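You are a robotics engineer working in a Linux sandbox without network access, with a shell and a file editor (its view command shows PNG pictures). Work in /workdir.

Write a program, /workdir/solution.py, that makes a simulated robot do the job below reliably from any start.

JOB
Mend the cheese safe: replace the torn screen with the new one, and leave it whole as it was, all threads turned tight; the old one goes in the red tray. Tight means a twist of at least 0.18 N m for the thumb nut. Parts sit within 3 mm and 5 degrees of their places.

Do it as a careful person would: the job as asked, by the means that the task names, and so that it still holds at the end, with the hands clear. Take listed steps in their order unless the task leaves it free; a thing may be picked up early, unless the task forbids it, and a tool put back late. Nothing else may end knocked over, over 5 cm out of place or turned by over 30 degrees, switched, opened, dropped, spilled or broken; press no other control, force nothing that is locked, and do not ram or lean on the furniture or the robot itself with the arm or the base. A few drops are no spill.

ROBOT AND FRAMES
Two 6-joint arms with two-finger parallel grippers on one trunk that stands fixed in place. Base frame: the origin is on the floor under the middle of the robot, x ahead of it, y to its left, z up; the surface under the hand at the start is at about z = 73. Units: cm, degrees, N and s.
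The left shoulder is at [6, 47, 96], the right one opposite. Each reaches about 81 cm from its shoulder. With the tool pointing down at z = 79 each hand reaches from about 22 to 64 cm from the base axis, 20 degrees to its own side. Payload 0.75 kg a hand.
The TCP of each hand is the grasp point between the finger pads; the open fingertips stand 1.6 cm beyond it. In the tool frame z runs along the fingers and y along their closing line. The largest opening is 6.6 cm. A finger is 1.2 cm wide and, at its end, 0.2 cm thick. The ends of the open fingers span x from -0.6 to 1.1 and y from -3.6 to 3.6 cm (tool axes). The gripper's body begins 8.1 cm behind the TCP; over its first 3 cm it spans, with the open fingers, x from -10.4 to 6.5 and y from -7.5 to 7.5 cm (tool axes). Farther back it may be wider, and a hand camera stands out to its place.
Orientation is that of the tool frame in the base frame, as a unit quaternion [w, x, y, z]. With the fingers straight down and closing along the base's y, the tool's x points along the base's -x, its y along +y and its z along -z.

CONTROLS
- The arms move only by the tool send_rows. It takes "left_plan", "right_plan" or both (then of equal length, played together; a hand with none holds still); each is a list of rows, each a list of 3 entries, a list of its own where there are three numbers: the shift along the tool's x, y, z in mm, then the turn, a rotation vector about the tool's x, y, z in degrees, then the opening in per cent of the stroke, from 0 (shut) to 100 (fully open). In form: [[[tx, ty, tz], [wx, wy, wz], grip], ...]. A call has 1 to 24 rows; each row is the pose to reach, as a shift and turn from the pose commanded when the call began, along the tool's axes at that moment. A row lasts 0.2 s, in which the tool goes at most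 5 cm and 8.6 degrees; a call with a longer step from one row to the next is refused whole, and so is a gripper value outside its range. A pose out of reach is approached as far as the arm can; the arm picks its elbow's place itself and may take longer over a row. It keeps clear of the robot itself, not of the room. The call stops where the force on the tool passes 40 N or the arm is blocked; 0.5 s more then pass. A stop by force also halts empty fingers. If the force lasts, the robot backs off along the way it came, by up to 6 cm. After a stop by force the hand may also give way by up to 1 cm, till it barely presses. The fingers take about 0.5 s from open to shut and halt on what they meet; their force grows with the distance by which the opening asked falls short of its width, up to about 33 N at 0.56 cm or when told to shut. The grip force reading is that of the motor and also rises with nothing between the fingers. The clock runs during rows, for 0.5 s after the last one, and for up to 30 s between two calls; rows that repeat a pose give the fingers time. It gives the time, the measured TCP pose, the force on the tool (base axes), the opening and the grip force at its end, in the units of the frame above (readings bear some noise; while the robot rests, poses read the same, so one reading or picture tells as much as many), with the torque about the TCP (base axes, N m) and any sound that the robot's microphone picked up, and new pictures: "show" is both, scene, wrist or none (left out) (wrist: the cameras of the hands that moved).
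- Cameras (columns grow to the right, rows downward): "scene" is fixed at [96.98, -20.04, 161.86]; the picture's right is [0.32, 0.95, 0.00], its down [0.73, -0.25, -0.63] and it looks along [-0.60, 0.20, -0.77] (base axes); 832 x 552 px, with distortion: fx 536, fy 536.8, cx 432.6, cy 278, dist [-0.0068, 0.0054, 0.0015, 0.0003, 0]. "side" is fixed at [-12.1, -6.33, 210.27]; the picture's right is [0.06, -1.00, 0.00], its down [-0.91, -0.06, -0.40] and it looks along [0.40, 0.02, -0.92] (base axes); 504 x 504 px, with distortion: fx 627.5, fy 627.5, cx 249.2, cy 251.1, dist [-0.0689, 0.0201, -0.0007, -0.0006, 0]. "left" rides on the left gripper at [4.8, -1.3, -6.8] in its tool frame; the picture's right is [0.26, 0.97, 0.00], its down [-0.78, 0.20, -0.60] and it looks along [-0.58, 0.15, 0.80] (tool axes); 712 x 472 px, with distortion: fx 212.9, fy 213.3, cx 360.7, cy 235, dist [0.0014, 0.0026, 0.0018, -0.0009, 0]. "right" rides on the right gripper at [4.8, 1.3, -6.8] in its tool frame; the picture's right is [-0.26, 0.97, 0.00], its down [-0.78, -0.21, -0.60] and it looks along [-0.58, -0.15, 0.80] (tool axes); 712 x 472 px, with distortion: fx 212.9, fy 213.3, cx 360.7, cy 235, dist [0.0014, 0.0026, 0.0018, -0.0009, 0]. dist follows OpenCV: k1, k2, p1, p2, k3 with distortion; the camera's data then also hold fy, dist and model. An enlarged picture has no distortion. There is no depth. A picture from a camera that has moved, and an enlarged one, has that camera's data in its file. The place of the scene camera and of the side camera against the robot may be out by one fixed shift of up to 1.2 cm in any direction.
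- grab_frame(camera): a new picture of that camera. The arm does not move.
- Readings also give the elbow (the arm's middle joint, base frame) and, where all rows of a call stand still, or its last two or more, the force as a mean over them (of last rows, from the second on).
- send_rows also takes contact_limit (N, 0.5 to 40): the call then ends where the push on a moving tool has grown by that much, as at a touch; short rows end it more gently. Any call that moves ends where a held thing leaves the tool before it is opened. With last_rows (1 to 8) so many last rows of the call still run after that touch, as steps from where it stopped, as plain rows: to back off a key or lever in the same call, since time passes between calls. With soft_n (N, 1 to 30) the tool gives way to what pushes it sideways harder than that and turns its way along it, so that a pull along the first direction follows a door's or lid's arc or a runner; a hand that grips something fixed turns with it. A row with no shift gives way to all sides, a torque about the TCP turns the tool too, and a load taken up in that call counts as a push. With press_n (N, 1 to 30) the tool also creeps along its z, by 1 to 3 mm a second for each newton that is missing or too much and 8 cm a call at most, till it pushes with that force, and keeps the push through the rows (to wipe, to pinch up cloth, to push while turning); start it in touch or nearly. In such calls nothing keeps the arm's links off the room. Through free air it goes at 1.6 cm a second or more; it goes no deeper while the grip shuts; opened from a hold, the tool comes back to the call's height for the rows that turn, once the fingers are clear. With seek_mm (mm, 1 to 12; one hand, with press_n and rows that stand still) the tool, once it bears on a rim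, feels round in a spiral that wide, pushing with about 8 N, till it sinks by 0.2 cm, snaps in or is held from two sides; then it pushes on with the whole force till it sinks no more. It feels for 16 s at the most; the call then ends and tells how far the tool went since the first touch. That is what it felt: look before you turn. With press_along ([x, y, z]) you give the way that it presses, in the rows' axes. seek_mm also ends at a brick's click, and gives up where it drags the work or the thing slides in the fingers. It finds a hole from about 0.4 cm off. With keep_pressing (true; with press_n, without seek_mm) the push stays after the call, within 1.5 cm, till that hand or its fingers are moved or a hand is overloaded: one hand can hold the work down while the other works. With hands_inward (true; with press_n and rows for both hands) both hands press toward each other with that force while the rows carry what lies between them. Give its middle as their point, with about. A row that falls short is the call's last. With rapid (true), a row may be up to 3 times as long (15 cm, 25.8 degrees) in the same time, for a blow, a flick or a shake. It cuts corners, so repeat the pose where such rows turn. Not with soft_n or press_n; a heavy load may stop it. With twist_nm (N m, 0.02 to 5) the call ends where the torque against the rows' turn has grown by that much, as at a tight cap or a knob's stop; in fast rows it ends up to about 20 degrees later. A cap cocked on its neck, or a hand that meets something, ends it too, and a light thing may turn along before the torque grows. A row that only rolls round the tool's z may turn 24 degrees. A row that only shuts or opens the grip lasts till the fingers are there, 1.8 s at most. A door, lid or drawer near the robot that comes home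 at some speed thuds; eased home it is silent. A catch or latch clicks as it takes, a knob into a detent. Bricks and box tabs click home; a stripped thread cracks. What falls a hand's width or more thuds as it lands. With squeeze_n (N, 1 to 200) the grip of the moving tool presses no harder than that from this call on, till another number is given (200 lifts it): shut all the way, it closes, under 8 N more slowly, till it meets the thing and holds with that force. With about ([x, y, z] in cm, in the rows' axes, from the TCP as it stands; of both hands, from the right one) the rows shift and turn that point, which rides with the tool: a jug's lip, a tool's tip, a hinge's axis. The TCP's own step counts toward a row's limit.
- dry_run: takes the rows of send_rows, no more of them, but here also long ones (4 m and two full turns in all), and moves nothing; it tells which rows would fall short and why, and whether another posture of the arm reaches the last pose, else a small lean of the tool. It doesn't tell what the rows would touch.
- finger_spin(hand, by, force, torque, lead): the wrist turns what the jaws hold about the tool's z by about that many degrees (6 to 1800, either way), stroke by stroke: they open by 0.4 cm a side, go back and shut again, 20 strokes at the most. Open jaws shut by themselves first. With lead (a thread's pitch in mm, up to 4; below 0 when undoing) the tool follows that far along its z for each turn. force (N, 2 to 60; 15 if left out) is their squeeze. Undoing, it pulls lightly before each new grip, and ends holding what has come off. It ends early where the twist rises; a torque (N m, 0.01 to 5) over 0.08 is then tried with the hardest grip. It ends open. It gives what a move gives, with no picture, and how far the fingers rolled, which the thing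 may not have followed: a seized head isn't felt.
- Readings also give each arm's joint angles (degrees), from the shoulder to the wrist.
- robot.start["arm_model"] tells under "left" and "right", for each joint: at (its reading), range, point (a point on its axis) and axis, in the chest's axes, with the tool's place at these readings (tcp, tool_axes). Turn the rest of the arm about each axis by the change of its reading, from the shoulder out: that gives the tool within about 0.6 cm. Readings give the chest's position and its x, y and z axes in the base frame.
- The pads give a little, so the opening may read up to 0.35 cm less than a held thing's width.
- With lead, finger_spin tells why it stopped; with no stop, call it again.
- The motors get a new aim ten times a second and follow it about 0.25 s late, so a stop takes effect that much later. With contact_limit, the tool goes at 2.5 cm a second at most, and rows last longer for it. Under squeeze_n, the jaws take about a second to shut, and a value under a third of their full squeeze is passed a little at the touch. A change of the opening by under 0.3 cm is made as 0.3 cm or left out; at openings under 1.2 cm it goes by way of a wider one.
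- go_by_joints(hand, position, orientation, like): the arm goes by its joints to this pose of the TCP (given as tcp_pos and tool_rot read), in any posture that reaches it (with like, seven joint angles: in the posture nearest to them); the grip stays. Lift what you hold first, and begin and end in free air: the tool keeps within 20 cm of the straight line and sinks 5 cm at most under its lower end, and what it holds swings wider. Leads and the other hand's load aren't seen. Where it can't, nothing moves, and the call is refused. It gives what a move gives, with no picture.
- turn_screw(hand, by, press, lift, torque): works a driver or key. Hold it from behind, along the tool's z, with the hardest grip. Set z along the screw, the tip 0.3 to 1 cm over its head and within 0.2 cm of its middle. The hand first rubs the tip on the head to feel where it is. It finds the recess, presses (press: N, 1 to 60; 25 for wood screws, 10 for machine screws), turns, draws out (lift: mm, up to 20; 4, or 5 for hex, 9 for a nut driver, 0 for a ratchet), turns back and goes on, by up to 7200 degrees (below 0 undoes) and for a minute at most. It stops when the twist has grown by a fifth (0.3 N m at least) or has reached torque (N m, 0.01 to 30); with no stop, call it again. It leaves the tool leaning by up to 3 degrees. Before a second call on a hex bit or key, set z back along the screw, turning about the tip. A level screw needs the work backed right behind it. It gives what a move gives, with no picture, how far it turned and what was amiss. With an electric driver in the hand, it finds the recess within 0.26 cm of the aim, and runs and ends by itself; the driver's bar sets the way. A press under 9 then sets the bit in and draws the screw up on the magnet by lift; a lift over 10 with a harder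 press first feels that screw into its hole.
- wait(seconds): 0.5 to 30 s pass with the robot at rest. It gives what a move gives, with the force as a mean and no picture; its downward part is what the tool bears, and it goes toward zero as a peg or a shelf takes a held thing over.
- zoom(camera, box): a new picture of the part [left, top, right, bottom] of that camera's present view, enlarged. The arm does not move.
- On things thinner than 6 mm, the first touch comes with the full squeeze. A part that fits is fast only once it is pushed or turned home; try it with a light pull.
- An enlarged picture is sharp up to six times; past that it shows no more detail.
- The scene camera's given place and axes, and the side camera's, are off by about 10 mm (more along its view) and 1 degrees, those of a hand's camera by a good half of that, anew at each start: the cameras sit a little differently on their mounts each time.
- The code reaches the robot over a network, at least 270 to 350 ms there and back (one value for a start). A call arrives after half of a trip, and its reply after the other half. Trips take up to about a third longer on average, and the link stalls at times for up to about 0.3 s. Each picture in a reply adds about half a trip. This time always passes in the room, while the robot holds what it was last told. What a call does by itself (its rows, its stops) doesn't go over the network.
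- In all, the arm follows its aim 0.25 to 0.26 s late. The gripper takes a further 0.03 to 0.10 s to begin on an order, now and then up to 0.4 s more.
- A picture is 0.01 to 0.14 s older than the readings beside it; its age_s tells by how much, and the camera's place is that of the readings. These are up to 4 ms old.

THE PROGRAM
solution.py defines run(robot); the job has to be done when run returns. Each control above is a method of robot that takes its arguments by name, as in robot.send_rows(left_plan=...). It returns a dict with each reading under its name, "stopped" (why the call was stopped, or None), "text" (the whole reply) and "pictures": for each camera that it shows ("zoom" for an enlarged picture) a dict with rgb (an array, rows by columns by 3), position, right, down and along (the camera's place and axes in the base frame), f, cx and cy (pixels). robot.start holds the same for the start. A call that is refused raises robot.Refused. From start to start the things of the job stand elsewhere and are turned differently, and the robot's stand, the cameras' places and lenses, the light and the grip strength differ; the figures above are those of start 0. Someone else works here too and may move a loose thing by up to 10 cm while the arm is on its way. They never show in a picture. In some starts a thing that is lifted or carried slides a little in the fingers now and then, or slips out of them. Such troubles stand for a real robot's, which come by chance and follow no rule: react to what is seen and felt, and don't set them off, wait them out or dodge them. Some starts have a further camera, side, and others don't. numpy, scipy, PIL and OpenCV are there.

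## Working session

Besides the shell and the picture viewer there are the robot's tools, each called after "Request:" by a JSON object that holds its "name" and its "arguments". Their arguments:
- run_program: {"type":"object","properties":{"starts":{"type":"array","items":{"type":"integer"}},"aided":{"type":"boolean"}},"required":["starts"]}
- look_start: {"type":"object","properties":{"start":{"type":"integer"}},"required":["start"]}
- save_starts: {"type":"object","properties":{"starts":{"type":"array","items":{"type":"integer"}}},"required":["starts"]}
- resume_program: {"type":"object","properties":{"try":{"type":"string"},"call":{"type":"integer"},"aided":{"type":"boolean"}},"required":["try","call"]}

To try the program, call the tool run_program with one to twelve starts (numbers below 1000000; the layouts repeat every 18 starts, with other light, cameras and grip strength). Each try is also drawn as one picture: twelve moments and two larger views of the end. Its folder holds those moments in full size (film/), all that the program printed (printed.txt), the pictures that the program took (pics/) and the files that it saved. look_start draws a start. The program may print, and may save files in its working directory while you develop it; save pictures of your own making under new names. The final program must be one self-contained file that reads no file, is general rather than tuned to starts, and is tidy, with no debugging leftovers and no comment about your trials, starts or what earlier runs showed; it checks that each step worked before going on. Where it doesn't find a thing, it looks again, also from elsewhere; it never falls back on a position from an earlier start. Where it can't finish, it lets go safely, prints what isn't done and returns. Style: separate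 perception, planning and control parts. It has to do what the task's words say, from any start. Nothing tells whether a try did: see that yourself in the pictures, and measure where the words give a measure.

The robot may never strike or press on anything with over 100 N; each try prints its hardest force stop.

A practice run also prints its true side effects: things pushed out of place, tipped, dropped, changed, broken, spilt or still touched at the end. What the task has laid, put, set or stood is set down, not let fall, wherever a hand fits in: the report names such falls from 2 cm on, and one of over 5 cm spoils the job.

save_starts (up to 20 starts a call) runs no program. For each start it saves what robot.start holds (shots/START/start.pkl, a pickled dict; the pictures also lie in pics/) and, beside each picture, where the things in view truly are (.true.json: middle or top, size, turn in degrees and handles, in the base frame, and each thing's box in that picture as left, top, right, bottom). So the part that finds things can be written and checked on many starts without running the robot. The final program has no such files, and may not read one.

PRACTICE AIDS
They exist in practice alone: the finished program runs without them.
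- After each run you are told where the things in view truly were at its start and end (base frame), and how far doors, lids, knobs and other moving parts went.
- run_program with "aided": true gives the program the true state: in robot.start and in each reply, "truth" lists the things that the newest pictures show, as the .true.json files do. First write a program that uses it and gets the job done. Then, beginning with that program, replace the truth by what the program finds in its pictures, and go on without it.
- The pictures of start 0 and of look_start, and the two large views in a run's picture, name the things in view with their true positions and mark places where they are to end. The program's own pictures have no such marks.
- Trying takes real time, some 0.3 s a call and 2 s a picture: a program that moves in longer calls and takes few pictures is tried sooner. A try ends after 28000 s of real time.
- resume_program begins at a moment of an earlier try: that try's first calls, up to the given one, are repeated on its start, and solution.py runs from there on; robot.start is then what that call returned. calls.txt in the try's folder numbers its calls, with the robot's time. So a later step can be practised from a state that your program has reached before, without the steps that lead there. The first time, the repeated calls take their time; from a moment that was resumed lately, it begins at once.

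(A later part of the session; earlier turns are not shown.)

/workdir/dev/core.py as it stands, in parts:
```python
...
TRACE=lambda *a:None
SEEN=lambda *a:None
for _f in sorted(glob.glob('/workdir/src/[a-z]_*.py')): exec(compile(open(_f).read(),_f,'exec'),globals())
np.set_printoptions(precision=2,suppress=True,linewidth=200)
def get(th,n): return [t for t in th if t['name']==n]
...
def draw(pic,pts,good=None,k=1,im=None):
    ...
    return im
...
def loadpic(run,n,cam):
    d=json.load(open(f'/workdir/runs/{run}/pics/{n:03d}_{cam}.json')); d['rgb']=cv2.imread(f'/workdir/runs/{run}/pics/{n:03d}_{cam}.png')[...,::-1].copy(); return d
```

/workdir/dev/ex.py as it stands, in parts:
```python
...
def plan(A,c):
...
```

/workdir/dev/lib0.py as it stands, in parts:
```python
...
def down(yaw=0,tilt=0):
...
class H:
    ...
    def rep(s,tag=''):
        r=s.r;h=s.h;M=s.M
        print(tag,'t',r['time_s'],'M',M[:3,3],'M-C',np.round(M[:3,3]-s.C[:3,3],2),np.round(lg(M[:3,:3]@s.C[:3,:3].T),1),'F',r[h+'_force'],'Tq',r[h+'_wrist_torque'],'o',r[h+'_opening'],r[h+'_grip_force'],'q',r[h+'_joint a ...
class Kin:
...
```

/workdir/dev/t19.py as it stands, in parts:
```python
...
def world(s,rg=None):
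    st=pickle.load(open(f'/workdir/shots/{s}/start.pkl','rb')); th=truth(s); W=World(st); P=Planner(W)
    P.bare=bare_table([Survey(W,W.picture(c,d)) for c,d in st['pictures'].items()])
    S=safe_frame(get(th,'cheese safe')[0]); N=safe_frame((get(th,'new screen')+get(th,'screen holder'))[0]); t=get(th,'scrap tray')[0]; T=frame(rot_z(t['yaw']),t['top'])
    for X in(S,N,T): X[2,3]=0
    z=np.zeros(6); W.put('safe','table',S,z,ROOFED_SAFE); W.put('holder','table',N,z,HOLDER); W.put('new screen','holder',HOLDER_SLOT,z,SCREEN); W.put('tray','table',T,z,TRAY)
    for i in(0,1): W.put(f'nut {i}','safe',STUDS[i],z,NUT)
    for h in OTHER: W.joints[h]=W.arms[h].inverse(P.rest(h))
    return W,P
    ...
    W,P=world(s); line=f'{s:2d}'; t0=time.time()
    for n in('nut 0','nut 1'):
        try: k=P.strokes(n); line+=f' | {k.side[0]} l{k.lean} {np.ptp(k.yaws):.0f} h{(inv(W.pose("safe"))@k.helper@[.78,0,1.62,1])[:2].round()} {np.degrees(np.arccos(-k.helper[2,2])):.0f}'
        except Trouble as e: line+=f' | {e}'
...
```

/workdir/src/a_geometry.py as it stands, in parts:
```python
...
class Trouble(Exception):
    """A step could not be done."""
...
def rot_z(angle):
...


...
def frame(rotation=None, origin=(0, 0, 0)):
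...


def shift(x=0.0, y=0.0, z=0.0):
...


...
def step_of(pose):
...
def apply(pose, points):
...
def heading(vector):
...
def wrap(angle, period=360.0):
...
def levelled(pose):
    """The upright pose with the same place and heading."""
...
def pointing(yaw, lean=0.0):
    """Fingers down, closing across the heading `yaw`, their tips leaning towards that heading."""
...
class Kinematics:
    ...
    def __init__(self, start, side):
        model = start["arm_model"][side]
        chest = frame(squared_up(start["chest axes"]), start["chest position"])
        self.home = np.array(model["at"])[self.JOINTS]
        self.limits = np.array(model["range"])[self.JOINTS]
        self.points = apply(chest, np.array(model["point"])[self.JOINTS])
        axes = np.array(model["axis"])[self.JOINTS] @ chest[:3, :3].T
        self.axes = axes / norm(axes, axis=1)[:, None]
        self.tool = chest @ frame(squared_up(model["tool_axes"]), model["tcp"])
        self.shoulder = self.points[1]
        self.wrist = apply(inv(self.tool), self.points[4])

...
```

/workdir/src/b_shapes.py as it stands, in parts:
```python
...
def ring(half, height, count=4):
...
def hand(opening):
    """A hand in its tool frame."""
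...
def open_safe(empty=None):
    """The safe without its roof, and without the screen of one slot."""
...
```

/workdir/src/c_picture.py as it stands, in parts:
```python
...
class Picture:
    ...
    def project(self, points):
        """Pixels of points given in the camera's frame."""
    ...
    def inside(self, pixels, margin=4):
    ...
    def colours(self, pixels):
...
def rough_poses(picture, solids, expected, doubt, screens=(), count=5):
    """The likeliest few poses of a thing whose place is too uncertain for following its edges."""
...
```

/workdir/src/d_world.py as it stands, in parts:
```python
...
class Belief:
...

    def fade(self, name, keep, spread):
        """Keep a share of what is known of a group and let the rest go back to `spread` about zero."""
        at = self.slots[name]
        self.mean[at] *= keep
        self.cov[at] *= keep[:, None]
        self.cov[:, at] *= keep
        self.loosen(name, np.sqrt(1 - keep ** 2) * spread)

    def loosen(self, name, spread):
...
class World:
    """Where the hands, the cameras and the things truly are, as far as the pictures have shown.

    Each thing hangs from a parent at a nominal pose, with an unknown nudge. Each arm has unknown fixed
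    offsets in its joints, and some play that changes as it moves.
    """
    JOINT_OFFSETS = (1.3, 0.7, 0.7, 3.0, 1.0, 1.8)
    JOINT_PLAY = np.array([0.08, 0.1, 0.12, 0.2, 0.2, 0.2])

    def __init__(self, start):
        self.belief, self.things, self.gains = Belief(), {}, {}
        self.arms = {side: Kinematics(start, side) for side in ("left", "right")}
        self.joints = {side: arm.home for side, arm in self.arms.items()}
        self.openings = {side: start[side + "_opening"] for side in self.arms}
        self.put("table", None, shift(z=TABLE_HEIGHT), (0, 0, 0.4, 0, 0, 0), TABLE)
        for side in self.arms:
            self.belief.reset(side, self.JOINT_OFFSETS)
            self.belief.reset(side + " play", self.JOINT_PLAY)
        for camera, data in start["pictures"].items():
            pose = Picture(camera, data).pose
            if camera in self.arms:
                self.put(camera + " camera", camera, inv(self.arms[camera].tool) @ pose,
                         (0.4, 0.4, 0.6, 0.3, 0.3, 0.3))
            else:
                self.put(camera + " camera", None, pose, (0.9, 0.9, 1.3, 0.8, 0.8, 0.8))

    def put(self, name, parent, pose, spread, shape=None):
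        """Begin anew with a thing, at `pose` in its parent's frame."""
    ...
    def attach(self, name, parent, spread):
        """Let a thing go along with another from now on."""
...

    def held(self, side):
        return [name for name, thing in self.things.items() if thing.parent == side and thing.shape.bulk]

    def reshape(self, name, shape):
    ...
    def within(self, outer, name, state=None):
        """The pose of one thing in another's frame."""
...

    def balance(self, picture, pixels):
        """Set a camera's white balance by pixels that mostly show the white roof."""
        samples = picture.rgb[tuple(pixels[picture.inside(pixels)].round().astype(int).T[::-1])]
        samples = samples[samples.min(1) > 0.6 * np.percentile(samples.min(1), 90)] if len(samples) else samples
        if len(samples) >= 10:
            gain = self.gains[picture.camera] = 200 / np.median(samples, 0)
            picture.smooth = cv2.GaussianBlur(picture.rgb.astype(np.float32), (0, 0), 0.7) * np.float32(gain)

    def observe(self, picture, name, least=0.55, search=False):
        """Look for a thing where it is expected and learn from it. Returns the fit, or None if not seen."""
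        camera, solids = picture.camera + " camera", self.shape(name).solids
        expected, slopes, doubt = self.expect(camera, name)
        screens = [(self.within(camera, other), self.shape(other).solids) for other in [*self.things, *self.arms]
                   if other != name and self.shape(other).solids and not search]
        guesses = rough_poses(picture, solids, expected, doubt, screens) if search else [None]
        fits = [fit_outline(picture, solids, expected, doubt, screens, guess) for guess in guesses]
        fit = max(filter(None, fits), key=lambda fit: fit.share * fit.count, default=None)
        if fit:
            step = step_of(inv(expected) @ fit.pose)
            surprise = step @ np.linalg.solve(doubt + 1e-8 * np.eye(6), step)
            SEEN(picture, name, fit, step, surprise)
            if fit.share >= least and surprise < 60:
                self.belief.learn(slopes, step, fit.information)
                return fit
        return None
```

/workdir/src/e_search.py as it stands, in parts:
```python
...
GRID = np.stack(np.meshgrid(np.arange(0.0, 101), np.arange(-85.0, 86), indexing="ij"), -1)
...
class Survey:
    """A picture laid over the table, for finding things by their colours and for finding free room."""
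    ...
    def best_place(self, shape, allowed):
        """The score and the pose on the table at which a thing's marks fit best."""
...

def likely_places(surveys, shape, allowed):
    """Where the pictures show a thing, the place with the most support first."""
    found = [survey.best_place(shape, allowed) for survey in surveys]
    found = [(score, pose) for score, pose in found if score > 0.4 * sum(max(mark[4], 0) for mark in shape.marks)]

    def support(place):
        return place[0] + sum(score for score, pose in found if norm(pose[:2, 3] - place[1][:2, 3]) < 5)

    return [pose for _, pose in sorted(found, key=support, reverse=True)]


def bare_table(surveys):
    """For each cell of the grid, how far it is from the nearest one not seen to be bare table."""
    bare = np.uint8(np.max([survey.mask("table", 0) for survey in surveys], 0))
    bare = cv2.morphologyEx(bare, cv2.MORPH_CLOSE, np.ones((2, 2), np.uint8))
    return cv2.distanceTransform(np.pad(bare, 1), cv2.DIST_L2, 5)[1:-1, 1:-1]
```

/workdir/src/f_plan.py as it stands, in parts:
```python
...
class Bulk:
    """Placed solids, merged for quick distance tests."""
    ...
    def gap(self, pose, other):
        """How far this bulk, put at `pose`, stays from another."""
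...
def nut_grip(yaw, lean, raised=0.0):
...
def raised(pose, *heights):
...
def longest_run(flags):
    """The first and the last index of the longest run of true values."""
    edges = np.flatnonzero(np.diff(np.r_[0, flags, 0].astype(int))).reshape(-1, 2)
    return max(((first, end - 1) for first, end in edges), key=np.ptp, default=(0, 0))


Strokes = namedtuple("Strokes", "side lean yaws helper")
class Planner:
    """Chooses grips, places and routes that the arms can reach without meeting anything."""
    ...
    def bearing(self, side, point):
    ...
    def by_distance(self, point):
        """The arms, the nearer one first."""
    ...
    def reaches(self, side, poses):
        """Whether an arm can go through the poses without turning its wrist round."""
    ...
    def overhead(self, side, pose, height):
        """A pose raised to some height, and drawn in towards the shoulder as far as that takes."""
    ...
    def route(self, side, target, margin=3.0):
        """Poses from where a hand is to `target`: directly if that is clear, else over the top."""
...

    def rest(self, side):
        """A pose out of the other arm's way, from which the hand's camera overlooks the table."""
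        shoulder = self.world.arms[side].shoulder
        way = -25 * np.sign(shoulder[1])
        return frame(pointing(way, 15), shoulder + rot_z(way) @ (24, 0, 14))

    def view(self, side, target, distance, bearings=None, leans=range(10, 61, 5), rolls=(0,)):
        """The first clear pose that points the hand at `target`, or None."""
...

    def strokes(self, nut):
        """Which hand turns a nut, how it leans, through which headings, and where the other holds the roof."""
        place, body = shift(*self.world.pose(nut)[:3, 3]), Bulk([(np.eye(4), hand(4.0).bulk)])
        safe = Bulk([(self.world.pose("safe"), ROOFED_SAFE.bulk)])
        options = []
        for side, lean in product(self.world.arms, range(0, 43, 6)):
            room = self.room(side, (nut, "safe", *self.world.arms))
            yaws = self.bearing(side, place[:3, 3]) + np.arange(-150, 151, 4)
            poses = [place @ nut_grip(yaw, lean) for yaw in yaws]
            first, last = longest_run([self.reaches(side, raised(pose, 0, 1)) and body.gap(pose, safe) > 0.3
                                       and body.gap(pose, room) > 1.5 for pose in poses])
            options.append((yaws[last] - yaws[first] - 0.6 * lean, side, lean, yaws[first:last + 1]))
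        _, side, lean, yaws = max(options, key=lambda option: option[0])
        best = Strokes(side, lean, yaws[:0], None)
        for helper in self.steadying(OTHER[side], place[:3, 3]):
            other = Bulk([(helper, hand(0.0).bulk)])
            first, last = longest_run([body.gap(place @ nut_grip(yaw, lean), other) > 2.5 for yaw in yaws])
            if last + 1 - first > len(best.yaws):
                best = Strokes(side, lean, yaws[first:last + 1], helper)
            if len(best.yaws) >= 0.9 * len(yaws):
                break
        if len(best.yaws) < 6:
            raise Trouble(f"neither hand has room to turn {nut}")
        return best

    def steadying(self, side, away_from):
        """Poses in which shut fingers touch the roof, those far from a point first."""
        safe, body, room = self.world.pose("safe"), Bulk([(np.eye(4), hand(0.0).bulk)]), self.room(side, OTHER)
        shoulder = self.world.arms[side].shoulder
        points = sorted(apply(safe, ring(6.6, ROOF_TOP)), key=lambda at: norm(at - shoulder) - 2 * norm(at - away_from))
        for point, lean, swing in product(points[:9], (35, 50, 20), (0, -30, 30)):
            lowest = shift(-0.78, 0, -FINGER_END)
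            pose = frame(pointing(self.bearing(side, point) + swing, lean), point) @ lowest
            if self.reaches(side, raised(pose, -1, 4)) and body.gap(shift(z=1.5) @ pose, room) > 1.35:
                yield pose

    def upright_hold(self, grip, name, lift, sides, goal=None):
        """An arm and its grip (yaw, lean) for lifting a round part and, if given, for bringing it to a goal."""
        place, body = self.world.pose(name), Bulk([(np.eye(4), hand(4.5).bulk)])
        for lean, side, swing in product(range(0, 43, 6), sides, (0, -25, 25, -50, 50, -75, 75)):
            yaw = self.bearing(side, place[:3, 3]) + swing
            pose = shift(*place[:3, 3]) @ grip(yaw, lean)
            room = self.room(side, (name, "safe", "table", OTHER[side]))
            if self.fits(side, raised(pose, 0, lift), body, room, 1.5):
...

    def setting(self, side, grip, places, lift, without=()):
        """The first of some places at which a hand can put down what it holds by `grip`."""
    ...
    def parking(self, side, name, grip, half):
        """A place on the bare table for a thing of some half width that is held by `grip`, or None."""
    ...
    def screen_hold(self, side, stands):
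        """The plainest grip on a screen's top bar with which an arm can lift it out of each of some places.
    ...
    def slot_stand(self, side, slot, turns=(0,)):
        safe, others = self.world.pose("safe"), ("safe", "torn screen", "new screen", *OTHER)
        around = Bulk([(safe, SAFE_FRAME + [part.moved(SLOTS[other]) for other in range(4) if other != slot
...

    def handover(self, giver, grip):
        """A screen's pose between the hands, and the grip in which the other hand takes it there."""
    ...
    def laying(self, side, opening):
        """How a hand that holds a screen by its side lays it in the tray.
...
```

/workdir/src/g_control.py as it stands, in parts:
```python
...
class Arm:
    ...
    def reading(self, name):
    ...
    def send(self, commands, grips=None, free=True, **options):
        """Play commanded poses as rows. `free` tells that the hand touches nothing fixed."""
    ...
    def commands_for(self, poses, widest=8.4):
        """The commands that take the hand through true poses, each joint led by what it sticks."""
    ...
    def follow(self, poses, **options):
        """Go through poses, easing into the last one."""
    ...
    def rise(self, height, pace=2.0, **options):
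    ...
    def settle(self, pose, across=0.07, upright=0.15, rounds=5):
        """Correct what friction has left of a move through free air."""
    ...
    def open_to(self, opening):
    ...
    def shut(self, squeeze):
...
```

```bash
cd /workdir; python3 - <<'E'
p='/workdir/src/f_plan.py'; s=open(p).read()
a=s.index("    def strokes(self, nut):"); b=s.index("    def upright_hold(")
s=s[:a]+'''    def strokes(self, nut):
        """Which hand turns a nut, how it leans, through which headings, and where the other holds the roof."""
        best = max((self.strokes_by(side, nut) for side in OTHER), key=lambda plan: len(plan.yaws) - plan.lean / 8)
        if len(best.yaws) < 6:
            raise Trouble(f"neither hand has room to turn {nut}")
        return best

    def strokes_by(self, side, nut):
        place, body = shift(*self.world.pose(nut)[:3, 3]), Bulk([(np.eye(4), hand(4.0).bulk)])
        safe, room = Bulk([(self.world.pose("safe"), ROOFED_SAFE.bulk)]), self.room(side, (nut, "safe", *OTHER))

        def clear(pose):
            return self.reaches(side, raised(pose, 0, 1)) and body.gap(pose, safe) > 0.3 and body.gap(pose, room) > 1.5

        yaws = self.bearing(side, place[:3, 3]) + np.arange(-150, 151, 4)
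        sweeps = {lean: yaws[longest_run([clear(place @ nut_grip(yaw, lean)) for yaw in yaws])] for lean in range(0, 43, 6)}
        lean = max(sweeps, key=lambda lean: len(sweeps[lean]) - lean / 6)
        yaws, best = sweeps[lean], Strokes(side, lean, [], None)
        for helper in self.steadying(OTHER[side], place[:3, 3]):
            other = Bulk([(helper, hand(0.0).bulk)])
            free = yaws[longest_run([body.gap(place @ nut_grip(yaw, lean), other) > 2.2 for yaw in yaws])]
            if len(free) > 1.1 * len(best.yaws):
                best = Strokes(side, lean, free, helper)
            if len(best.yaws) >= 0.9 * len(yaws):
                break
        return best

    def steadying(self, side, away_from):
        """Poses in which shut fingers touch the roof, those far from a point first."""
        body, room = Bulk([(np.eye(4), hand(0.0).bulk)]), self.room(side, OTHER)
        points = sorted(apply(self.world.pose("safe"), ring(6.8, ROOF_TOP)), key=lambda point: -norm(point - away_from))
        for point, lean, swing in product(points[:11], (45, 58, 30), (0, -30, 30)):
            pose = frame(pointing(self.bearing(side, point) + swing, lean), point) @ shift(-0.78, 0, -FINGER_END)
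            if self.reaches(side, raised(pose, -1, 4)) and body.gap(shift(z=0.8) @ pose, room) > 0.7:
                yield pose

'''+s[b:]
s=s.replace('''    """The first and the last index of the longest run of true values."""
    edges = np.flatnonzero(np.diff(np.r_[0, flags, 0].astype(int))).reshape(-1, 2)
    return max(((first, end - 1) for first, end in edges), key=np.ptp, default=(0, 0))
''','''    """The slice of the longest run of true values."""
    edges = np.flatnonzero(np.diff(np.r_[0, flags, 0].astype(int))).reshape(-1, 2)
    return slice(*max(edges, key=np.ptp, default=(0, 0)))
''')
open(p,'w').write(s)
p='/workdir/dev/t19.py'; s=open(p).read()
s=s.replace("for n in('nut 0','nut 1'):\n        try: k=P.strokes(n);","for n in('nut 1','nut 0'):\n        if n=='nut 0': W.put('nut 1',None,shift(),np.zeros(6))\n        try: k=P.strokes(n);")
open(p,'w').write(s)
E
cd dev; OMP_NUM_THREADS=1 timeout 570 python3 t19.py | cut -c1-75
```

```text
 0 | l l36 72 h[-7. -7.] 58 | l l0 300 h[ 3. -7.] 58 1s | roof l l0 [48. 43
 1 | r l42 84 h[-7.  3.] 45 | l l0 300 h[ 3. -7.] 58 1s | roof l l6 [40. 57
 2 | r l30 156 h[-7.  3.] 45 | l l0 300 h[ 3. -7.] 58 1s | roof r l12 [ 66.
 3 | r l12 164 h[-7.  3.] 45 | l l0 300 h[ 3. -7.] 58 1s | roof r l18 [ 50.
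 4 | r l42 124 h[-7.  3.] 45 | l l0 300 h[ 3. -7.] 58 1s | roof l l0 [42. 3
 5 | r l42 124 h[-3.  7.] 45 | l l0 300 h[ 3. -7.] 58 1s | roof l l6 [50. 4
 6 | r l42 116 h[-3.  7.] 45 | l l0 300 h[ 3. -7.] 58 1s | roof l l0 [42. 5
 7 | r l42 92 h[-3.  7.] 45 | l l0 156 h[-7. -7.] 58 1s | roof l l6 [38. 53
 8 | r l0 300 h[-3.  7.] 45 | l l0 300 h[ 3. -7.] 58 1s | roof r l6 [ 62. -
 9 | r l0 300 h[-3.  7.] 45 | l l0 300 h[ 3. -7.] 58 2s | roof r l0 [ 60. -
10 | r l0 300 h[-7.  3.] 45 | l l0 300 h[ 3. -7.] 45 1s | roof l l0 [42. 55
11 | r l0 300 h[-3.  7.] 45 | l l0 300 h[ 3. -7.] 58 1s | roof l l0 [64. 49
12 | l l0 272 h[-3.  7.] 45 | l l0 152 h[ 3. -7.] 45 2s | roof l l0 [48. 61
13 | r l36 108 h[-3.  7.] 45 | l l0 300 h[ 3. -7.] 58 1s | roof l l6 [50. 5
14 | l l18 164 h[-7.  3.] 45 | r l24 156 h[ 7. -3.] 45 1s | roof l l0 [48. 
15 | r l0 300 h[-3.  7.] 45 | l l0 300 h[ 3. -7.] 58 1s | roof l l12 [68. 4
16 | l l36 96 h[-7.  3.] 58 | l l0 128 h[ 3. -7.] 45 1s | roof l l0 [36. 61
17 | r l36 120 h[-3.  7.] 45 | l l0 300 h[ 3. -7.] 58 1s | roof l l6 [46. 3
```

```bash
cd /workdir; python3 - <<'E'
p='/workdir/src/e_search.py'; s=open(p).read()
a=s.index("def likely_places"); b=s.index("def bare_table")
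s=s[:a]+'''def likely_places(surveys, shape, allowed):
    """Where the pictures show a thing, the place with the most support first."""
    found = [survey.best_place(shape, allowed) for survey in surveys]

    def support(place):
        return place[0] ** 3 + sum(score ** 3 for score, pose in found if norm(pose[:2, 3] - place[1][:2, 3]) < 6)

    return [pose for score, pose in sorted(found, key=support, reverse=True) if score > 0.25]


def near(point, distance):
    return norm(GRID - point[:2], axis=-1) < distance


'''+s[b:]
s=s.rstrip('\n')+'''


def tear_length(world, picture, slot):
    """How much of a tear's red-brown rim a picture shows in the mesh of one of the safe's slots, in square cm."""
    cells = np.stack(np.meshgrid(0, np.arange(-4.8, 4.9, 0.1), np.arange(2.0, 11, 0.1)), -1)[:, 0]
    pixels = picture.project(apply(world.within(picture.camera + " camera", "safe") @ SLOTS[slot], cells))
    r, g, b = np.moveaxis(picture.colours(pixels), -1, 0)
    rusty = np.uint8((r > 1.22 * g) & (g > 1.04 * b) & (r > 30) & picture.inside(pixels))
    return 0.01 * cv2.morphologyEx(rusty, cv2.MORPH_TOPHAT, np.ones((11, 11), np.uint8)).sum()


'''
s=s.replace("tear_length","tear_area")
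open(p,'w').write(s)
p='/workdir/src/d_world.py'; s=open(p).read()
s=s.replace('''        for camera, data in start["pictures"].items():
''','''        self.cameras = list(start["pictures"])
        for camera, data in start["pictures"].items():
''')
s=s.replace('''    def balance(self, picture, pixels):
        """Set a camera's white balance by pixels that mostly show the white roof."""
''','''    def balance(self, picture):
        """Set a camera's white balance by the white roof on the safe."""
        points = ring(2, ROOF_TOP) + ring(4, ROOF_TOP) + ring(6, ROOF_TOP, 8)
        pixels = picture.project(apply(self.within(picture.camera + " camera", "safe"), points))
''')
s=s.replace("guesses = rough_poses(picture, solids, expected, doubt, screens) if search else [None]","guesses = [None] + (rough_poses(picture, solids, expected, doubt, screens) if search else [])")
s=s.replace('''    def held(self, side):''','''    def root(self, name):
        """What a thing rests on or in that itself stands on the table or is in a hand."""
        parent = self.things[name].parent
        return name if parent == "table" or parent in self.arms else self.root(parent)

    def held(self, side):''')
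open(p,'w').write(s)
E
cat > src/h_crew.py <<'E'
class Moved(Trouble):
    """A thing is not where it was last seen."""

    def __init__(self, name):
        super().__init__(f"the {name} is not where it was")
        self.name = name


def on_table(across, turn):
    """The spread of a pose that is free only in the table's plane."""
    return across, across, 0, 0, 0, turn


class Crew:
    """Both arms with their eyes: getting about, finding things, taking them and putting them down."""
    IN_HAND = (0.15, 0.15, 0.15, 1.5, 1.5, 1.5)

    def __init__(self, robot):
        self.robot, self.world = robot, World(robot.start)
        self.plan = Planner(self.world)
        self.arms = {side: Arm(robot, self.world, side) for side in OTHER}

    def look(self, camera):
        return self.world.picture(camera, self.robot.grab_frame(camera=camera)["pictures"][camera])

    def travel(self, side, pose):
        if norm(step_of(inv(pose) @ self.arms[side].pose) / (1, 1, 1, 4, 4, 4)) > 1.5:
            self.arms[side].follow(self.plan.route(side, pose))

    def retire(self, *sides):
        for side in sides or OTHER:
            self.travel(side, self.plan.rest(side))

    def regard(self, side, target, distance, **ways):
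        """Point a hand's camera at a place. Returns its picture, or None if the arm cannot get there."""
        pose = self.plan.view(side, target, distance, **ways)
        if pose is None:
            return None
        self.travel(side, pose)
        return self.look(side)

    # -------------------------------------------------------------------- finding things

    def survey(self, swing=0):
        """Pictures of the whole table from all cameras."""
        for side in OTHER:
            self.travel(side, self.plan.rest(side, swing))
        return [Survey(self.world, self.look(camera)) for camera in self.world.cameras]

    def find(self, name, shape):
        """Search the table for a thing, and make sure of it from close by."""
        self.world.put(name, "table", shift(z=-100), on_table(0, 0), shape)
        allowed = GRID[..., 0] > 18
        for other, thing in self.world.things.items():
            if other != name and thing.parent == "table":
                allowed &= ~near(self.world.pose(other)[:3, 3], self.world.shape(other).bulk[0].corners[:, 0].max() + 1)
        for swing in (0, 25, -25):
            tried = []
            for place in likely_places(self.survey(swing), shape, allowed):
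                if all(norm(place[:2, 3] - other[:2, 3]) > 5 for other in tried):
                    tried.append(place)
                    self.world.put(name, "table", place, on_table(2, 5))
                    if self.inspect(name, allowed):
                        return
        raise Trouble(f"the {name} was not found")

    def inspect(self, name, allowed):
        """Look at a thing whose place is roughly known, from two sides."""
        world, shape = self.world, self.world.shape(name)
        top = np.vstack([solid.corners for solid in shape.bulk]).max(0)
        side = self.plan.by_distance(world.pose(name)[:3, 3])[0]
        self.retire(OTHER[side])
        for swing in (0, 40):
            middle = apply(world.pose(name), (0, 0, 0.85 * top[2]))
            bearings = [self.plan.bearing(side, middle) + turn for turn in (swing, -swing, 0)]
            picture = self.regard(side, middle, 8 + top[:2].max(), bearings=bearings)
            if picture and not swing:
                place = Survey(world, picture).best_place(shape, allowed & near(middle, 12))[1]
                world.put(name, "table", place, on_table(2, 5))
                if side not in world.gains:
                    world.balance(picture)
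            if not picture or not world.observe(picture, name, search=True):
                return False
        return True

    def confirm(self, picture, name):
        """Make sure that a thing is where it should be, and learn from it and from what it stands on."""
        world, root = self.world, self.world.root(name)
        for slack, search in ((on_table(0.12, 0.8), False), (on_table(0.8, 4), True)):
            world.belief.loosen(root, np.multiply(slack, world.belief.spread(root) > 0))
            if root != name:
                world.observe(picture, root, search=search)
            if world.observe(picture, name, search=search):
                return
        raise Moved(root)

    # -------------------------------------------------------------------- taking and putting

    def approach(self, side, name, grip, opening):
        """Bring an open hand down round a thing. `grip` gives the hand's pose from the thing's."""
        arm = self.arms[side]

        def target(height=0.0):
            return shift(z=height) @ grip(self.world.pose(name))

        arm.open_to(opening)
        self.travel(side, self.plan.overhead(side, target(), target(7)[2, 3]))
        self.confirm(self.look(side), name)
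        arm.go(target(2.8), 1.5)
        self.confirm(self.look(side), name)
        arm.go(target(), 0.7)
        self.confirm(self.look(side), name)
        arm.settle(target(), 0.15, 0.15, 3)

    def grasp(self, side, name, width, squeeze):
        arm = self.arms[side]
        arm.shut(squeeze)
        if not width - 0.45 < arm.opening < width + 0.25:
            arm.open_to(width + 2)
            arm.rise(4, free=False)
            raise Moved(self.world.root(name))
        self.world.attach(name, side, self.IN_HAND)
        self.feel(side, name)

    def feel(self, side, name):
        """See how a held thing lies in the hand."""
        picture, round_ = self.look(side), self.world.shape(name) is NUT
        self.world.attach(name, side, np.multiply(self.IN_HAND, (1, 1, 1, 1, 1, not round_)))
        return self.world.observe(picture, name) or self.world.observe(picture, name, search=True)

    def holding(self, side, name, place):
        """The hand's pose that puts what it holds at `place`."""
        return place @ self.world.within(name, side)

    def set_down(self, side, name, place, opening):
        arm = self.arms[side]
        self.travel(side, shift(z=6) @ self.holding(side, name, place))
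        self.feel(side, name)
        arm.go(shift(z=1.2) @ self.holding(side, name, place), 1.2)
        arm.go(shift(z=-0.45) @ self.holding(side, name, place), 0.3, free=False)
        place = levelled(self.world.within("table", name))
        arm.open_to(opening)
        self.world.put(name, "table", shift(z=-place[2, 3]) @ place, on_table(0.3, 2 * (self.world.shape(name) is not NUT)))
        arm.rise(6, 1.0)
        self.confirm(self.look(side), name)

    def align(self, side, name, mouth):
        """Hold a thing just over the mouth that it is to enter, as both hands' cameras see it."""
        world, arm, watcher = self.world, self.arms[side], OTHER[side]

        def hover(height):
            return shift(z=height) @ self.holding(side, name, mouth())

        self.travel(side, self.plan.overhead(side, hover(0), hover(3)[2, 3]))
        self.feel(side, name)
        arm.go(hover(1.5), 0.8)
        middle = mouth()[:3, 3]
        reach = np.vstack([solid.corners for solid in world.shape(name).bulk]).max(0)[:2].max()
        for swing in (-35, 35):
            bearings = self.plan.bearing(watcher, middle) + swing * np.array([1, 0.5, 0])
            picture = self.regard(watcher, middle, 9 + reach, bearings=list(bearings), leans=(50, 40, 60))
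            if picture:
                self.confirm(picture, "safe")
                world.observe(picture, name)
        for height in (0.5, 0.45):
            arm.go(hover(height), 0.4)
            for camera in OTHER:
                picture = self.look(camera)
                world.observe(picture, "safe")
                world.observe(picture, name)
            arm.settle(hover(height), 0.05, 0.15)

    def enter(self, side, name, mouth):
        """Feel a held thing into the mouth under it, stirring it round in growing circles where it catches."""
        arm = self.arms[side]
        for _ in range(4):
            self.align(side, name, mouth)
            level = self.holding(side, name, mouth())
            arm.go(shift(z=-0.9) @ level, 0.15, free=False)
            for radius in (0.1, 0.2, 0.3, 0.45, 0):
                NOTE("enter", name, radius, step_of(inv(mouth()) @ self.world.pose(name)))
                if arm.pose[2, 3] < level[2, 3] - 0.55:
                    return
                if radius:
                    arm.follow([shift(*rot_z(30 * row) @ (radius, 0, -0.9)) @ level for row in range(23)], free=False)
            arm.rise(1.5, 0.5, free=False)
        raise Trouble(f"the {name} would not go in")


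E
cat > src/i_job.py <<'E'
# ======================================================================== the job

class Job(Crew):
    """The steps of the mending, in their order."""
    TOUR = [(0, 20, 0, 16), (35, 25, 60, 14), (0, 10, 130, 13), (-35, 25, 0, 14), (0, 15, -70, 13),
            (0, 15, -130, 13), (0, 35, 0, 15)]

    def __init__(self, robot):
        super().__init__(robot)
        self.slot, self.nuts = None, ["first nut", "second nut"]

    def steps(self):
        first, second = self.nuts
        return [("find the safe", self.find_safe), ("find the new screen and the tray", self.find_rest),
                ("take off the first nut", self.take_off, first), ("take off the second nut", self.take_off, second),
                ("take off the roof", self.take_off_roof), ("pull out the torn screen", self.pull_screen),
                ("lay the torn screen in the tray", self.lay_screen), ("put in the new screen", self.put_in_screen),
                ("put the roof back", self.put_on_roof),
                ("put the second nut back", self.put_on, second), ("tighten the second nut", self.tighten, second),
                ("put the first nut back", self.put_on, first), ("tighten the first nut", self.tighten, first),
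                ("draw the hands clear", self.retire)]

    # -------------------------------------------------------------------- looking round

    def find_safe(self):
        """Find the safe, and learn the arms' and cameras' errors by looking at it from many sides."""
        world = self.world
        self.find("safe", SHUT_SAFE)
        for side in self.plan.by_distance(world.pose("safe")[:3, 3]):
            self.retire(OTHER[side])
            for index, (swing, lean, roll, distance) in enumerate(self.TOUR):
                middle = apply(world.pose("safe"), (0, 0, ROOF_TOP))
                picture = self.regard(side, middle, distance, bearings=[self.plan.bearing(side, middle) + swing],
                                      leans=range(lean, 58, 3), rolls=[roll])
                if picture:
                    if index == 0:
                        world.balance(picture)
                    if index in (0, 3):
                        world.observe(picture, side)
                    world.observe(picture, "safe", search=index < 3)
        self.retire()
        for camera in set(world.cameras) - set(OTHER):
            picture = self.look(camera)
            world.observe(picture, "safe", search=True)
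            world.balance(picture)
        world.reshape("safe", ROOFED_SAFE)
        self.studs = dict(zip(self.nuts, sorted(STUDS, key=lambda stud: -min(
            norm((world.pose("safe") @ stud)[:3, 3] - arm.shoulder) for arm in world.arms.values()))))
        for nut, stud in self.studs.items():
            world.put(nut, "safe", stud, (0.05, 0.05, 0.02, 0, 0, 0), NUT)

    def find_rest(self):
        world = self.world
        self.find("holder", FULL_HOLDER)
        self.find("tray", TRAY)
        self.retire()
        for camera in set(world.cameras) - set(OTHER):
            picture = self.look(camera)
            for name in ("tray", "holder"):
                world.observe(picture, name, search=True)
        self.plan.bare = bare_table(self.survey())
        world.reshape("holder", HOLDER)
        world.put("new screen", "holder", HOLDER_SLOT, (0.1, 0.1, 0.05, 0, 1.5, 0.3), SCREEN)

    # -------------------------------------------------------------------- nuts

    def height(self, nut):
        """How far a nut stands over the roof."""
        return self.world.within("safe", nut)[2, 3] - ROOF_TOP

    def steady(self, plan):
        """Let the other hand bear on the roof, so that the safe stays put while a nut is turned."""
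        side = OTHER[plan.side]
        arm, touch = self.arms[side], inv(self.world.pose("safe")) @ plan.helper
        self.retire(plan.side)
        arm.open_to(0)
        self.travel(side, shift(z=4) @ plan.helper)
        self.confirm(self.look(side), "safe")
        arm.go(shift(z=0.8) @ self.world.pose("safe") @ touch, 1.0)
        arm.go(shift(z=-1.0) @ self.world.pose("safe") @ touch, 0.3, free=False)

    def let_be(self, plan):
        arm = self.arms[OTHER[plan.side]]
        arm.rise(3, 0.8, free=False)
        self.retire(arm.side)

    def on_nut(self, nut, plan, yaw):
        return shift(*self.world.pose(nut)[:3, 3]) @ nut_grip(yaw, plan.lean, self.height(nut))

    def swing(self, nut, plan, first, last):
        """Let go of a nut and go round it with open fingers, then see where it stands."""
        arm, pace = self.arms[plan.side], 8 if plan.lean else 20
        arm.open_to(4.0)
        yaws = np.linspace(first, last, int(abs(last - first) / pace) + 2)[1:]
        arm.send(arm.commands_for([self.on_nut(nut, plan, yaw) for yaw in yaws], 1.2 * pace), rapid=True, show="wrist")
        self.world.belief.loosen(nut, (0, 0, 0.03, 0, 0, 0))
        self.confirm(self.world.picture(plan.side, arm.reply["pictures"][plan.side]), nut)
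        arm.settle(self.on_nut(nut, plan, last), 0.25, 0.25, 3)

    def stroke(self, nut, plan, first, last, home, squeeze, **guard):
        """Shut on a nut and turn it along its thread, steering it towards the place where it belongs."""
        arm, pace = self.arms[plan.side], 8 if plan.lean else 20
        stray = (home - self.world.pose(nut)[:3, 3]) * (1, 1, 0)
        stray *= 0.45 / max(norm(stray), 0.45)
        climb = np.array([0, 0, PITCH * (last - first) / 360])
        poses = [shift(*climb * share + stray * min(1, 3 * share)) @ self.on_nut(nut, plan, first + share * (last - first))
                 for share in np.linspace(0, 1, int(abs(last - first) / pace) + 2)[1:]]
        commands = [arm.command] + arm.commands_for(poses, 1.2 * pace)
        arm.send(commands + commands[-1:], [0.0] * (len(commands) + 1), False, squeeze_n=squeeze, rapid=True, **guard)
        NOTE("stroke", nut, round(self.height(nut), 2), stray, arm.reading("wrist_torque"), arm.reading("force"), arm.opening)

    def begin_strokes(self, nut):
        plan = self.plan.strokes(nut)
        NOTE("plan", plan.side, plan.lean, plan.yaws[0], plan.yaws[-1])
        self.steady(plan)
        self.approach(plan.side, nut, lambda place: self.on_nut(nut, plan, np.median(plan.yaws)), 4.0)
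        return plan

    def take_off(self, nut):
        plan, world = self.begin_strokes(nut), self.world
        arm, home = self.arms[plan.side], world.pose(nut)[:3, 3]
        first, last, yaw, turned = plan.yaws[0], plan.yaws[-1], np.median(plan.yaws), 0
        while turned < 360 * (THREAD / PITCH + 0.3) or self.height(nut) < THREAD - 0.15:
            if turned > 720 * THREAD / PITCH:
                raise Trouble(f"the {nut} does not come loose")
            self.swing(nut, plan, yaw, first)
            self.stroke(nut, plan, first, last, home, 22)
            yaw, turned = last, turned + last - first
        yaw = np.median(plan.yaws)
        self.swing(nut, plan, last, yaw)
        self.grasp(plan.side, nut, NUT_WIDTH, 22)
        arm.rise(1.8, 0.3, free=False)
        arm.go(self.plan.overhead(plan.side, arm.pose, arm.pose[2, 3] + 3), 1.0)
        world.put(nut + " stud", "safe", self.studs[nut], (0.1, 0.1, 0, 0, 0, 0), STUD)
        self.let_be(plan)
        self.park(plan.side, nut, 1.5, 4.2)

    def park(self, side, name, half, opening):
        place = self.plan.parking(side, name, self.upright(side, name), half)
        if place is None:
            raise Trouble(f"there is no room on the table for the {name}")
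        NOTE("park", name, place[:3, 3])
        self.set_down(side, name, place, opening)

    def upright(self, side, name):
        return self.world.within(name, side)

    def take(self, name, grip, goal, opening, width, squeeze):
        """Take a round part from above, with a hand that can bring it to a goal. Returns that hand."""
        side, yaw, lean = self.plan.upright_hold(grip, name, 3, self.plan.by_distance(self.world.pose(name)[:3, 3]), goal)
        NOTE("take", name, side, yaw, lean)
        self.retire(OTHER[side])
        self.approach(side, name, lambda place: shift(*place[:3, 3]) @ grip(yaw, lean), opening)
        self.grasp(side, name, width, squeeze)
        return side

    def put_on(self, nut):
        world, stud = self.world, nut + " stud"

        def goal(side, grip):
            top = world.pose(stud)[:3, 3] + (0, 0, THREAD)
            yaws = self.plan.bearing(side, top) - heading(-grip[:3, 0]) + np.array([0, -20, 20, -40, 40])
            return self.plan.setting(side, grip, [frame(rot_z(yaw), top) for yaw in yaws], 2.5, [nut, stud])

        side = self.take(nut, nut_grip, goal, 4.2, NUT_WIDTH, 22)
        arm, turn = self.arms[side], goal(side, world.within(nut, side))[:3, :3]
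        arm.rise(5, 1.0)
        self.enter(side, nut, lambda: frame(turn, apply(world.pose(stud), (0, 0, STUD_TOP - ROOF_TOP))))
        arm.go(self.holding(side, nut, frame(turn, apply(world.pose(stud), (0, 0, THREAD - 0.3)))), 0.2, free=False)
        arm.open_to(4.2)
        world.put(nut, "safe", world.within("safe", stud) @ shift(z=THREAD), (0.05, 0.05, 0.1, 0, 0, 0))
        del world.things[stud]
        self.confirm(self.look(side), nut)
        NOTE("on", self.height(nut))
        arm.rise(4, 1.0)

    def tighten(self, nut):
        plan, world = self.begin_strokes(nut), self.world
        arm, home = self.arms[plan.side], world.pose(nut)[:3, 3]
        first, last, yaw, turned = plan.yaws[-1], plan.yaws[0], np.median(plan.yaws), 0
        while turned < 360 * (THREAD / PITCH + 1.5):
            self.swing(nut, plan, yaw, first)
            self.stroke(nut, plan, first, last, home, 10)
            yaw, turned = last, turned + first - last
        self.swing(nut, plan, last, np.median(plan.yaws))
        arm.rise(4, 1.0)
        self.let_be(plan)

    # -------------------------------------------------------------------- roof

    def take_off_roof(self):
        world = self.world
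        world.put("roof", "safe", ROOF_SEAT, (0.01, 0.01, 0.01, 0, 0, 0.05), ROOF)
        world.reshape("safe", open_safe())
        side = self.take("roof", knob_grip, lambda side, grip: self.plan.parking(side, "roof", grip, 9.6), 5.0, KNOB_WIDTH, 33)
        self.arms[side].rise(3.2, 0.4, free=False)
        world.belief.loosen("safe", on_table(0.2, 1))
        self.feel(side, "roof")
        self.park(side, "roof", 9.6, 5.0)

    def put_on_roof(self):
        world = self.world

        def goal(side, grip):
            places = [world.pose("safe") @ ROOF_SEAT @ frame(rot_z(turn)) for turn in (0, 180)]
            places.sort(key=lambda place: abs(wrap(heading(-(place @ grip)[:3, 0]) - self.plan.bearing(side, place[:3, 3]))))
            return self.plan.setting(side, grip, places, 3.5, ["roof"])

        side = self.take("roof", knob_grip, goal, 5.0, KNOB_WIDTH, 33)
        arm, seat = self.arms[side], inv(world.pose("safe")) @ goal(side, world.within("roof", side))
        arm.rise(5, 1.0)
        self.enter(side, "roof", lambda: world.pose("safe") @ shift(z=STUD_TOP - POST_TOP) @ seat)
        arm.go(self.holding(side, "roof", world.pose("safe") @ shift(z=-0.5) @ seat), 0.25, free=False)
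        NOTE("seated", step_of(inv(world.pose("safe") @ seat) @ world.pose("roof")))
        arm.open_to(5.0)
        del world.things["roof"]
        world.reshape("safe", ROOFED_SAFE)
        world.belief.loosen("safe", on_table(0.15, 0.6))
        arm.rise(3, 1.0)
        self.confirm(self.look(side), "safe")

    # -------------------------------------------------------------------- screens

    def find_tear(self):
        """Look at the screens, the nearest first, till one shows a tear from two sides."""
        world = self.world
        for slot in sorted(range(4), key=lambda slot: (world.pose("safe") @ SLOTS[slot])[0, 3]):
            areas = []
            for swing in (-25, 25):
                mesh = world.pose("safe") @ SLOTS[slot] @ shift(z=8)
                facing = heading(mesh[:3, 0] * np.sign(mesh[0, 0] + 1e-6))
                for side in self.plan.by_distance(mesh[:3, 3]):
                    self.retire(OTHER[side])
                    picture = self.regard(side, mesh[:3, 3], 15, bearings=[facing + swing, facing + 180 + swing],
                                          leans=(25, 15, 35, 45))
                    if picture:
                        self.confirm(picture, "safe")
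                        areas.append(tear_area(world, picture, slot))
                        break
            NOTE("tear", slot, areas)
            if areas and min(areas) > 0.8:
                return slot
        raise Trouble("no screen shows a tear")

    def pull_screen(self):
        world, name = self.world, "torn screen"
        if self.slot is None:
            self.slot = self.find_tear()
            world.reshape("safe", open_safe(self.slot))
            world.put(name, "safe", SLOTS[self.slot], (0.04, 0.04, 0.03, 0, 0, 0), SCREEN)
        for side in self.plan.by_distance(world.pose("tray")[:3, 3])[::-1]:
            hold = self.plan.screen_hold(side, [self.plan.slot_stand(side, self.slot)])
            if hold:
                break
        else:
            raise Trouble("neither hand can pull the torn screen out")
        arm = self.arms[side]
        self.retire(OTHER[side])
        self.approach(side, name, lambda place: place @ hold[0], 3.0)
        self.grasp(side, name, SCREEN_THICK, 30)
        arm.rise(SCREEN_LIFT, 0.7, free=False)
        NOTE("pulled", arm.reading("force"))
        self.feel(side, name)

    def lay_screen(self):
        world, name = self.world, "torn screen"
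        giver = self.arms[world.things[name].parent]
        taker = self.arms[OTHER[giver.side]]
        place, grip = self.plan.handover(giver.side, world.within(name, giver.side))
        self.travel(giver.side, self.holding(giver.side, name, place))
        self.feel(giver.side, name)
        taker.open_to(4.0)
        self.travel(taker.side, world.pose(name) @ grip @ shift(z=-7))
        for depth in (3, 0):
            world.observe(self.look(taker.side), name)
            taker.go(world.pose(name) @ grip @ shift(z=-depth), 1.0)
        world.observe(self.look(taker.side), name)
        taker.settle(world.pose(name) @ grip, 0.15, 0.15, 3)
        self.grasp(taker.side, name, SCREEN_THICK, 30)
        giver.open_to(4.0)
        giver.go(giver.pose @ shift(z=-5), 1.0)
        self.retire(giver.side)
        self.feel(taker.side, name)
        side = taker.side
        standing, path = self.plan.laying(side, 4.0)
        self.travel(side, shift(z=5) @ standing)
        self.confirm(self.look(side), "tray")
        standing, path = self.plan.laying(side, 4.0)
        taker.go(shift(z=1) @ standing, 1.0)
        taker.go(shift(z=-0.1) @ standing, 0.3, free=False)
        taker.open_to(4.0)
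        world.put(name, "tray", shift(z=-100), np.zeros(6))
        taker.follow(path, free=False)
        self.look(side)
        self.retire(side)

    def put_in_screen(self):
        world, name = self.world, "new screen"
        for side, slide in product(self.plan.by_distance(world.pose(name)[:3, 3]), (0, 0.7, 1.4, 2.5)):
            poses, lift, around = self.plan.slot_stand(side, self.slot, (0, 180))
            hold = self.plan.screen_hold(side, [([world.pose(name)], 3, self.plan.room(side, (name, OTHER[side]))),
                                                ([shift(z=slide) @ pose for pose in poses], lift - slide, around)])
            if hold:
                break
        else:
            raise Trouble("neither hand can bring the new screen to the safe")
        arm, end = self.arms[side], inv(world.pose("safe")) @ hold[1][1]
        self.retire(OTHER[side])
        self.approach(side, name, lambda place: place @ hold[0], 3.0)
        self.grasp(side, name, SCREEN_THICK, 30)
        arm.rise(3, 0.5, free=False)
        arm.go(self.plan.overhead(side, arm.pose, arm.pose[2, 3] + 3), 1.0)
        self.enter(side, name, lambda: world.pose("safe") @ shift(z=POST_TOP - end[2, 3]) @ end)
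        for height in (10, 7, 4, -0.35 * (slide == 0)):
            arm.go(self.holding(side, name, world.pose("safe") @ shift(z=height) @ end), 0.5, free=False)
            NOTE("down", height, step_of(inv(world.pose("safe") @ end) @ world.pose(name)), arm.reading("force"))
        arm.open_to(2.5)
        del world.things[name]
        world.reshape("safe", open_safe())
        arm.rise(5, 1.0)
        self.confirm(self.look(side), "safe")

E
python3 - <<'E'
p='/workdir/src/f_plan.py'; s=open(p).read()
s=s.replace("def rest(self, side):","def rest(self, side, swing=0):").replace("way = -25 * np.sign(shoulder[1])","way = (swing - 25) * np.sign(shoulder[1])")
open(p,'w').write(s)
p='/workdir/src/d_world.py'; s=open(p).read()
s=s.replace('''    def fade(self, name''','''    def spread(self, name):
        return np.sqrt(abs(self.cov.diagonal()[self.slots[name]]))

    def fade(self, name''',1)
open(p,'w').write(s)
p='/workdir/dev/core.py'; s=open(p).read()
s=s.replace("SEEN=lambda *a:None\n","SEEN=lambda *a:None\nNOTE=lambda *a:None\n")
open(p,'w').write(s)
E
cat > dev/harness.py <<'E'
"development only: logging, checkpoints, truth"
import core,time,os,pickle,copy,sys,traceback,re
from core import *
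LOG=open('log.txt','a',buffering=1)
def log(*a): print(*a,file=LOG)
CUR={}
class Tap:
    "counts calls and keeps the newest truth"
    def __init__(s,robot):
        s._r=robot; s.start=robot.start; s.Refused=robot.Refused; s.n=0; s.truth=robot.start.get('truth'); s.t=robot.start.get('time_s',0); s.t0=time.time(); CUR['robot']=s
    def __getattr__(s,name):
        if name.startswith('_'): raise AttributeError(name)
        f=getattr(s._r,name)
        def call(**kw):
            s.n+=1; r=f(**kw)
            if r.get('truth'): s.truth=r['truth']
            s.t=r.get('time_s',s.t)
            extra={k:v for k,v in r.items() if not k.startswith(('left','right','chest','stopped in')) and k not in('text','truth','pictures','time_s','arm_model','taken') and v and name!='zoom'}
            if extra: log(f'  !! call {s.n} {name}',extra)
            return r
        return call
    def __reduce__(s): return (type(None),())
    def tr(s,*names): return ' '.join(f"[{t['name']} {t.get('centre')} {t['yaw']} {t.get('tilt')}]" for t in s.truth or [] if t['name'] in names)
last=[None]; SAVE=[True]
def _trace(*a): last[0]=a
def _seen(p,n,f,st,su):
    k=getattr(p,'k',None) or CUR['robot'].n; p.k=k
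    log(f'     see {k} {p.camera} {n} {f.share:.2f} {f.count} {st} chi {su:.1f}')
    if SAVE[0]:
        a=last[0]; pts=a[2].points
        p.dbg=draw(p,apply(f.pose,pts),a[3],im=getattr(p,'dbg',None))
        cv2.imwrite(f'dbg_{k:04d}_{p.camera}.jpg',p.dbg[...,::-1])
def _note(*a):
    r=CUR['robot']; log(f'n{r.n} t{r.t}',*[round(float(x),2) if isinstance(x,float) else x for x in a])
core.TRACE=_trace; core.SEEN=_seen; core.NOTE=_note
def rep(A,tag=''):
    log(f"{tag} n{A.robot.n} t{A.robot.t} P{A.pose[:3,3]} F{A.reading('force')} Tq{A.reading('wrist_torque')} o{A.opening} g{A.reading('grip_force')} q{A.joints}")
class P_(pickle.Pickler):
    def persistent_id(s,o):
        if isinstance(o,Shape):
            for k,v in vars(core).items():
                if v is o: return k
            for e in (None,0,1,2,3):
                if o.marks and (o is open_safe(e) or o is open_safe()): return f'open_safe({e})' if o is open_safe(e) else 'open_safe()'
class U_(pickle.Unpickler):
    def persistent_load(s,k): return eval(k,vars(core))
def ck(name,job):
    with open(f'ck_{name}.pkl','wb') as f: P_(f).dump((job.robot.n,job))
    log('ck',name,job.robot.n)
def load(path): return U_(open('/workdir/runs/'+path+'.pkl','rb')).load()
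def unck(robot,path):
    robot.n,job=load(path); job.robot=robot
    for a in job.arms.values(): a.robot=robot
    return job
def state(job):
    W=job.world
    return ' '.join(f"[{n} {W.pose(n)[:3,3]} {heading(W.pose(n)[:3,0]):.0f}]" for n in W.things if W.shape(n).solids and 'stud' not in n)
def play(job,first=0,last=99):
    r=job.robot
    for k,(title,step,*args) in enumerate(job.steps()):
        if not first<=k<=last: continue
        log(f'== {k} {title} n{r.n} t{r.t} real {time.time()-r.t0:.0f}'); ck(str(k),job)
        try: job.attempt(step,*args) if hasattr(job,'attempt') else step(*args)
        except Exception as e:
            log(traceback.format_exc()); print('FAILED',k,title,repr(e)); return False
        log('   believe',state(job))
        if r.truth: log('   truth',' '.join(f"[{t['name']} {t.get('centre')} {t['yaw']} {t.get('tilt')}]" for t in r.truth if t['name'] not in('fly screen','scrap tray')))
    log(f'== end n{r.n} t{r.t} real {time.time()-r.t0:.0f}'); ck('end',job); return True
E
cat > solution.py <<'E'
import sys; sys.path.insert(0,'/workdir/dev')
from harness import *
def run(robot):
    play(Job(Tap(robot)),0,1)
E
cd /tmp && python3 -c "import sys; sys.path.insert(0,'/workdir/dev'); import core"
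```

```text
(no output)
```

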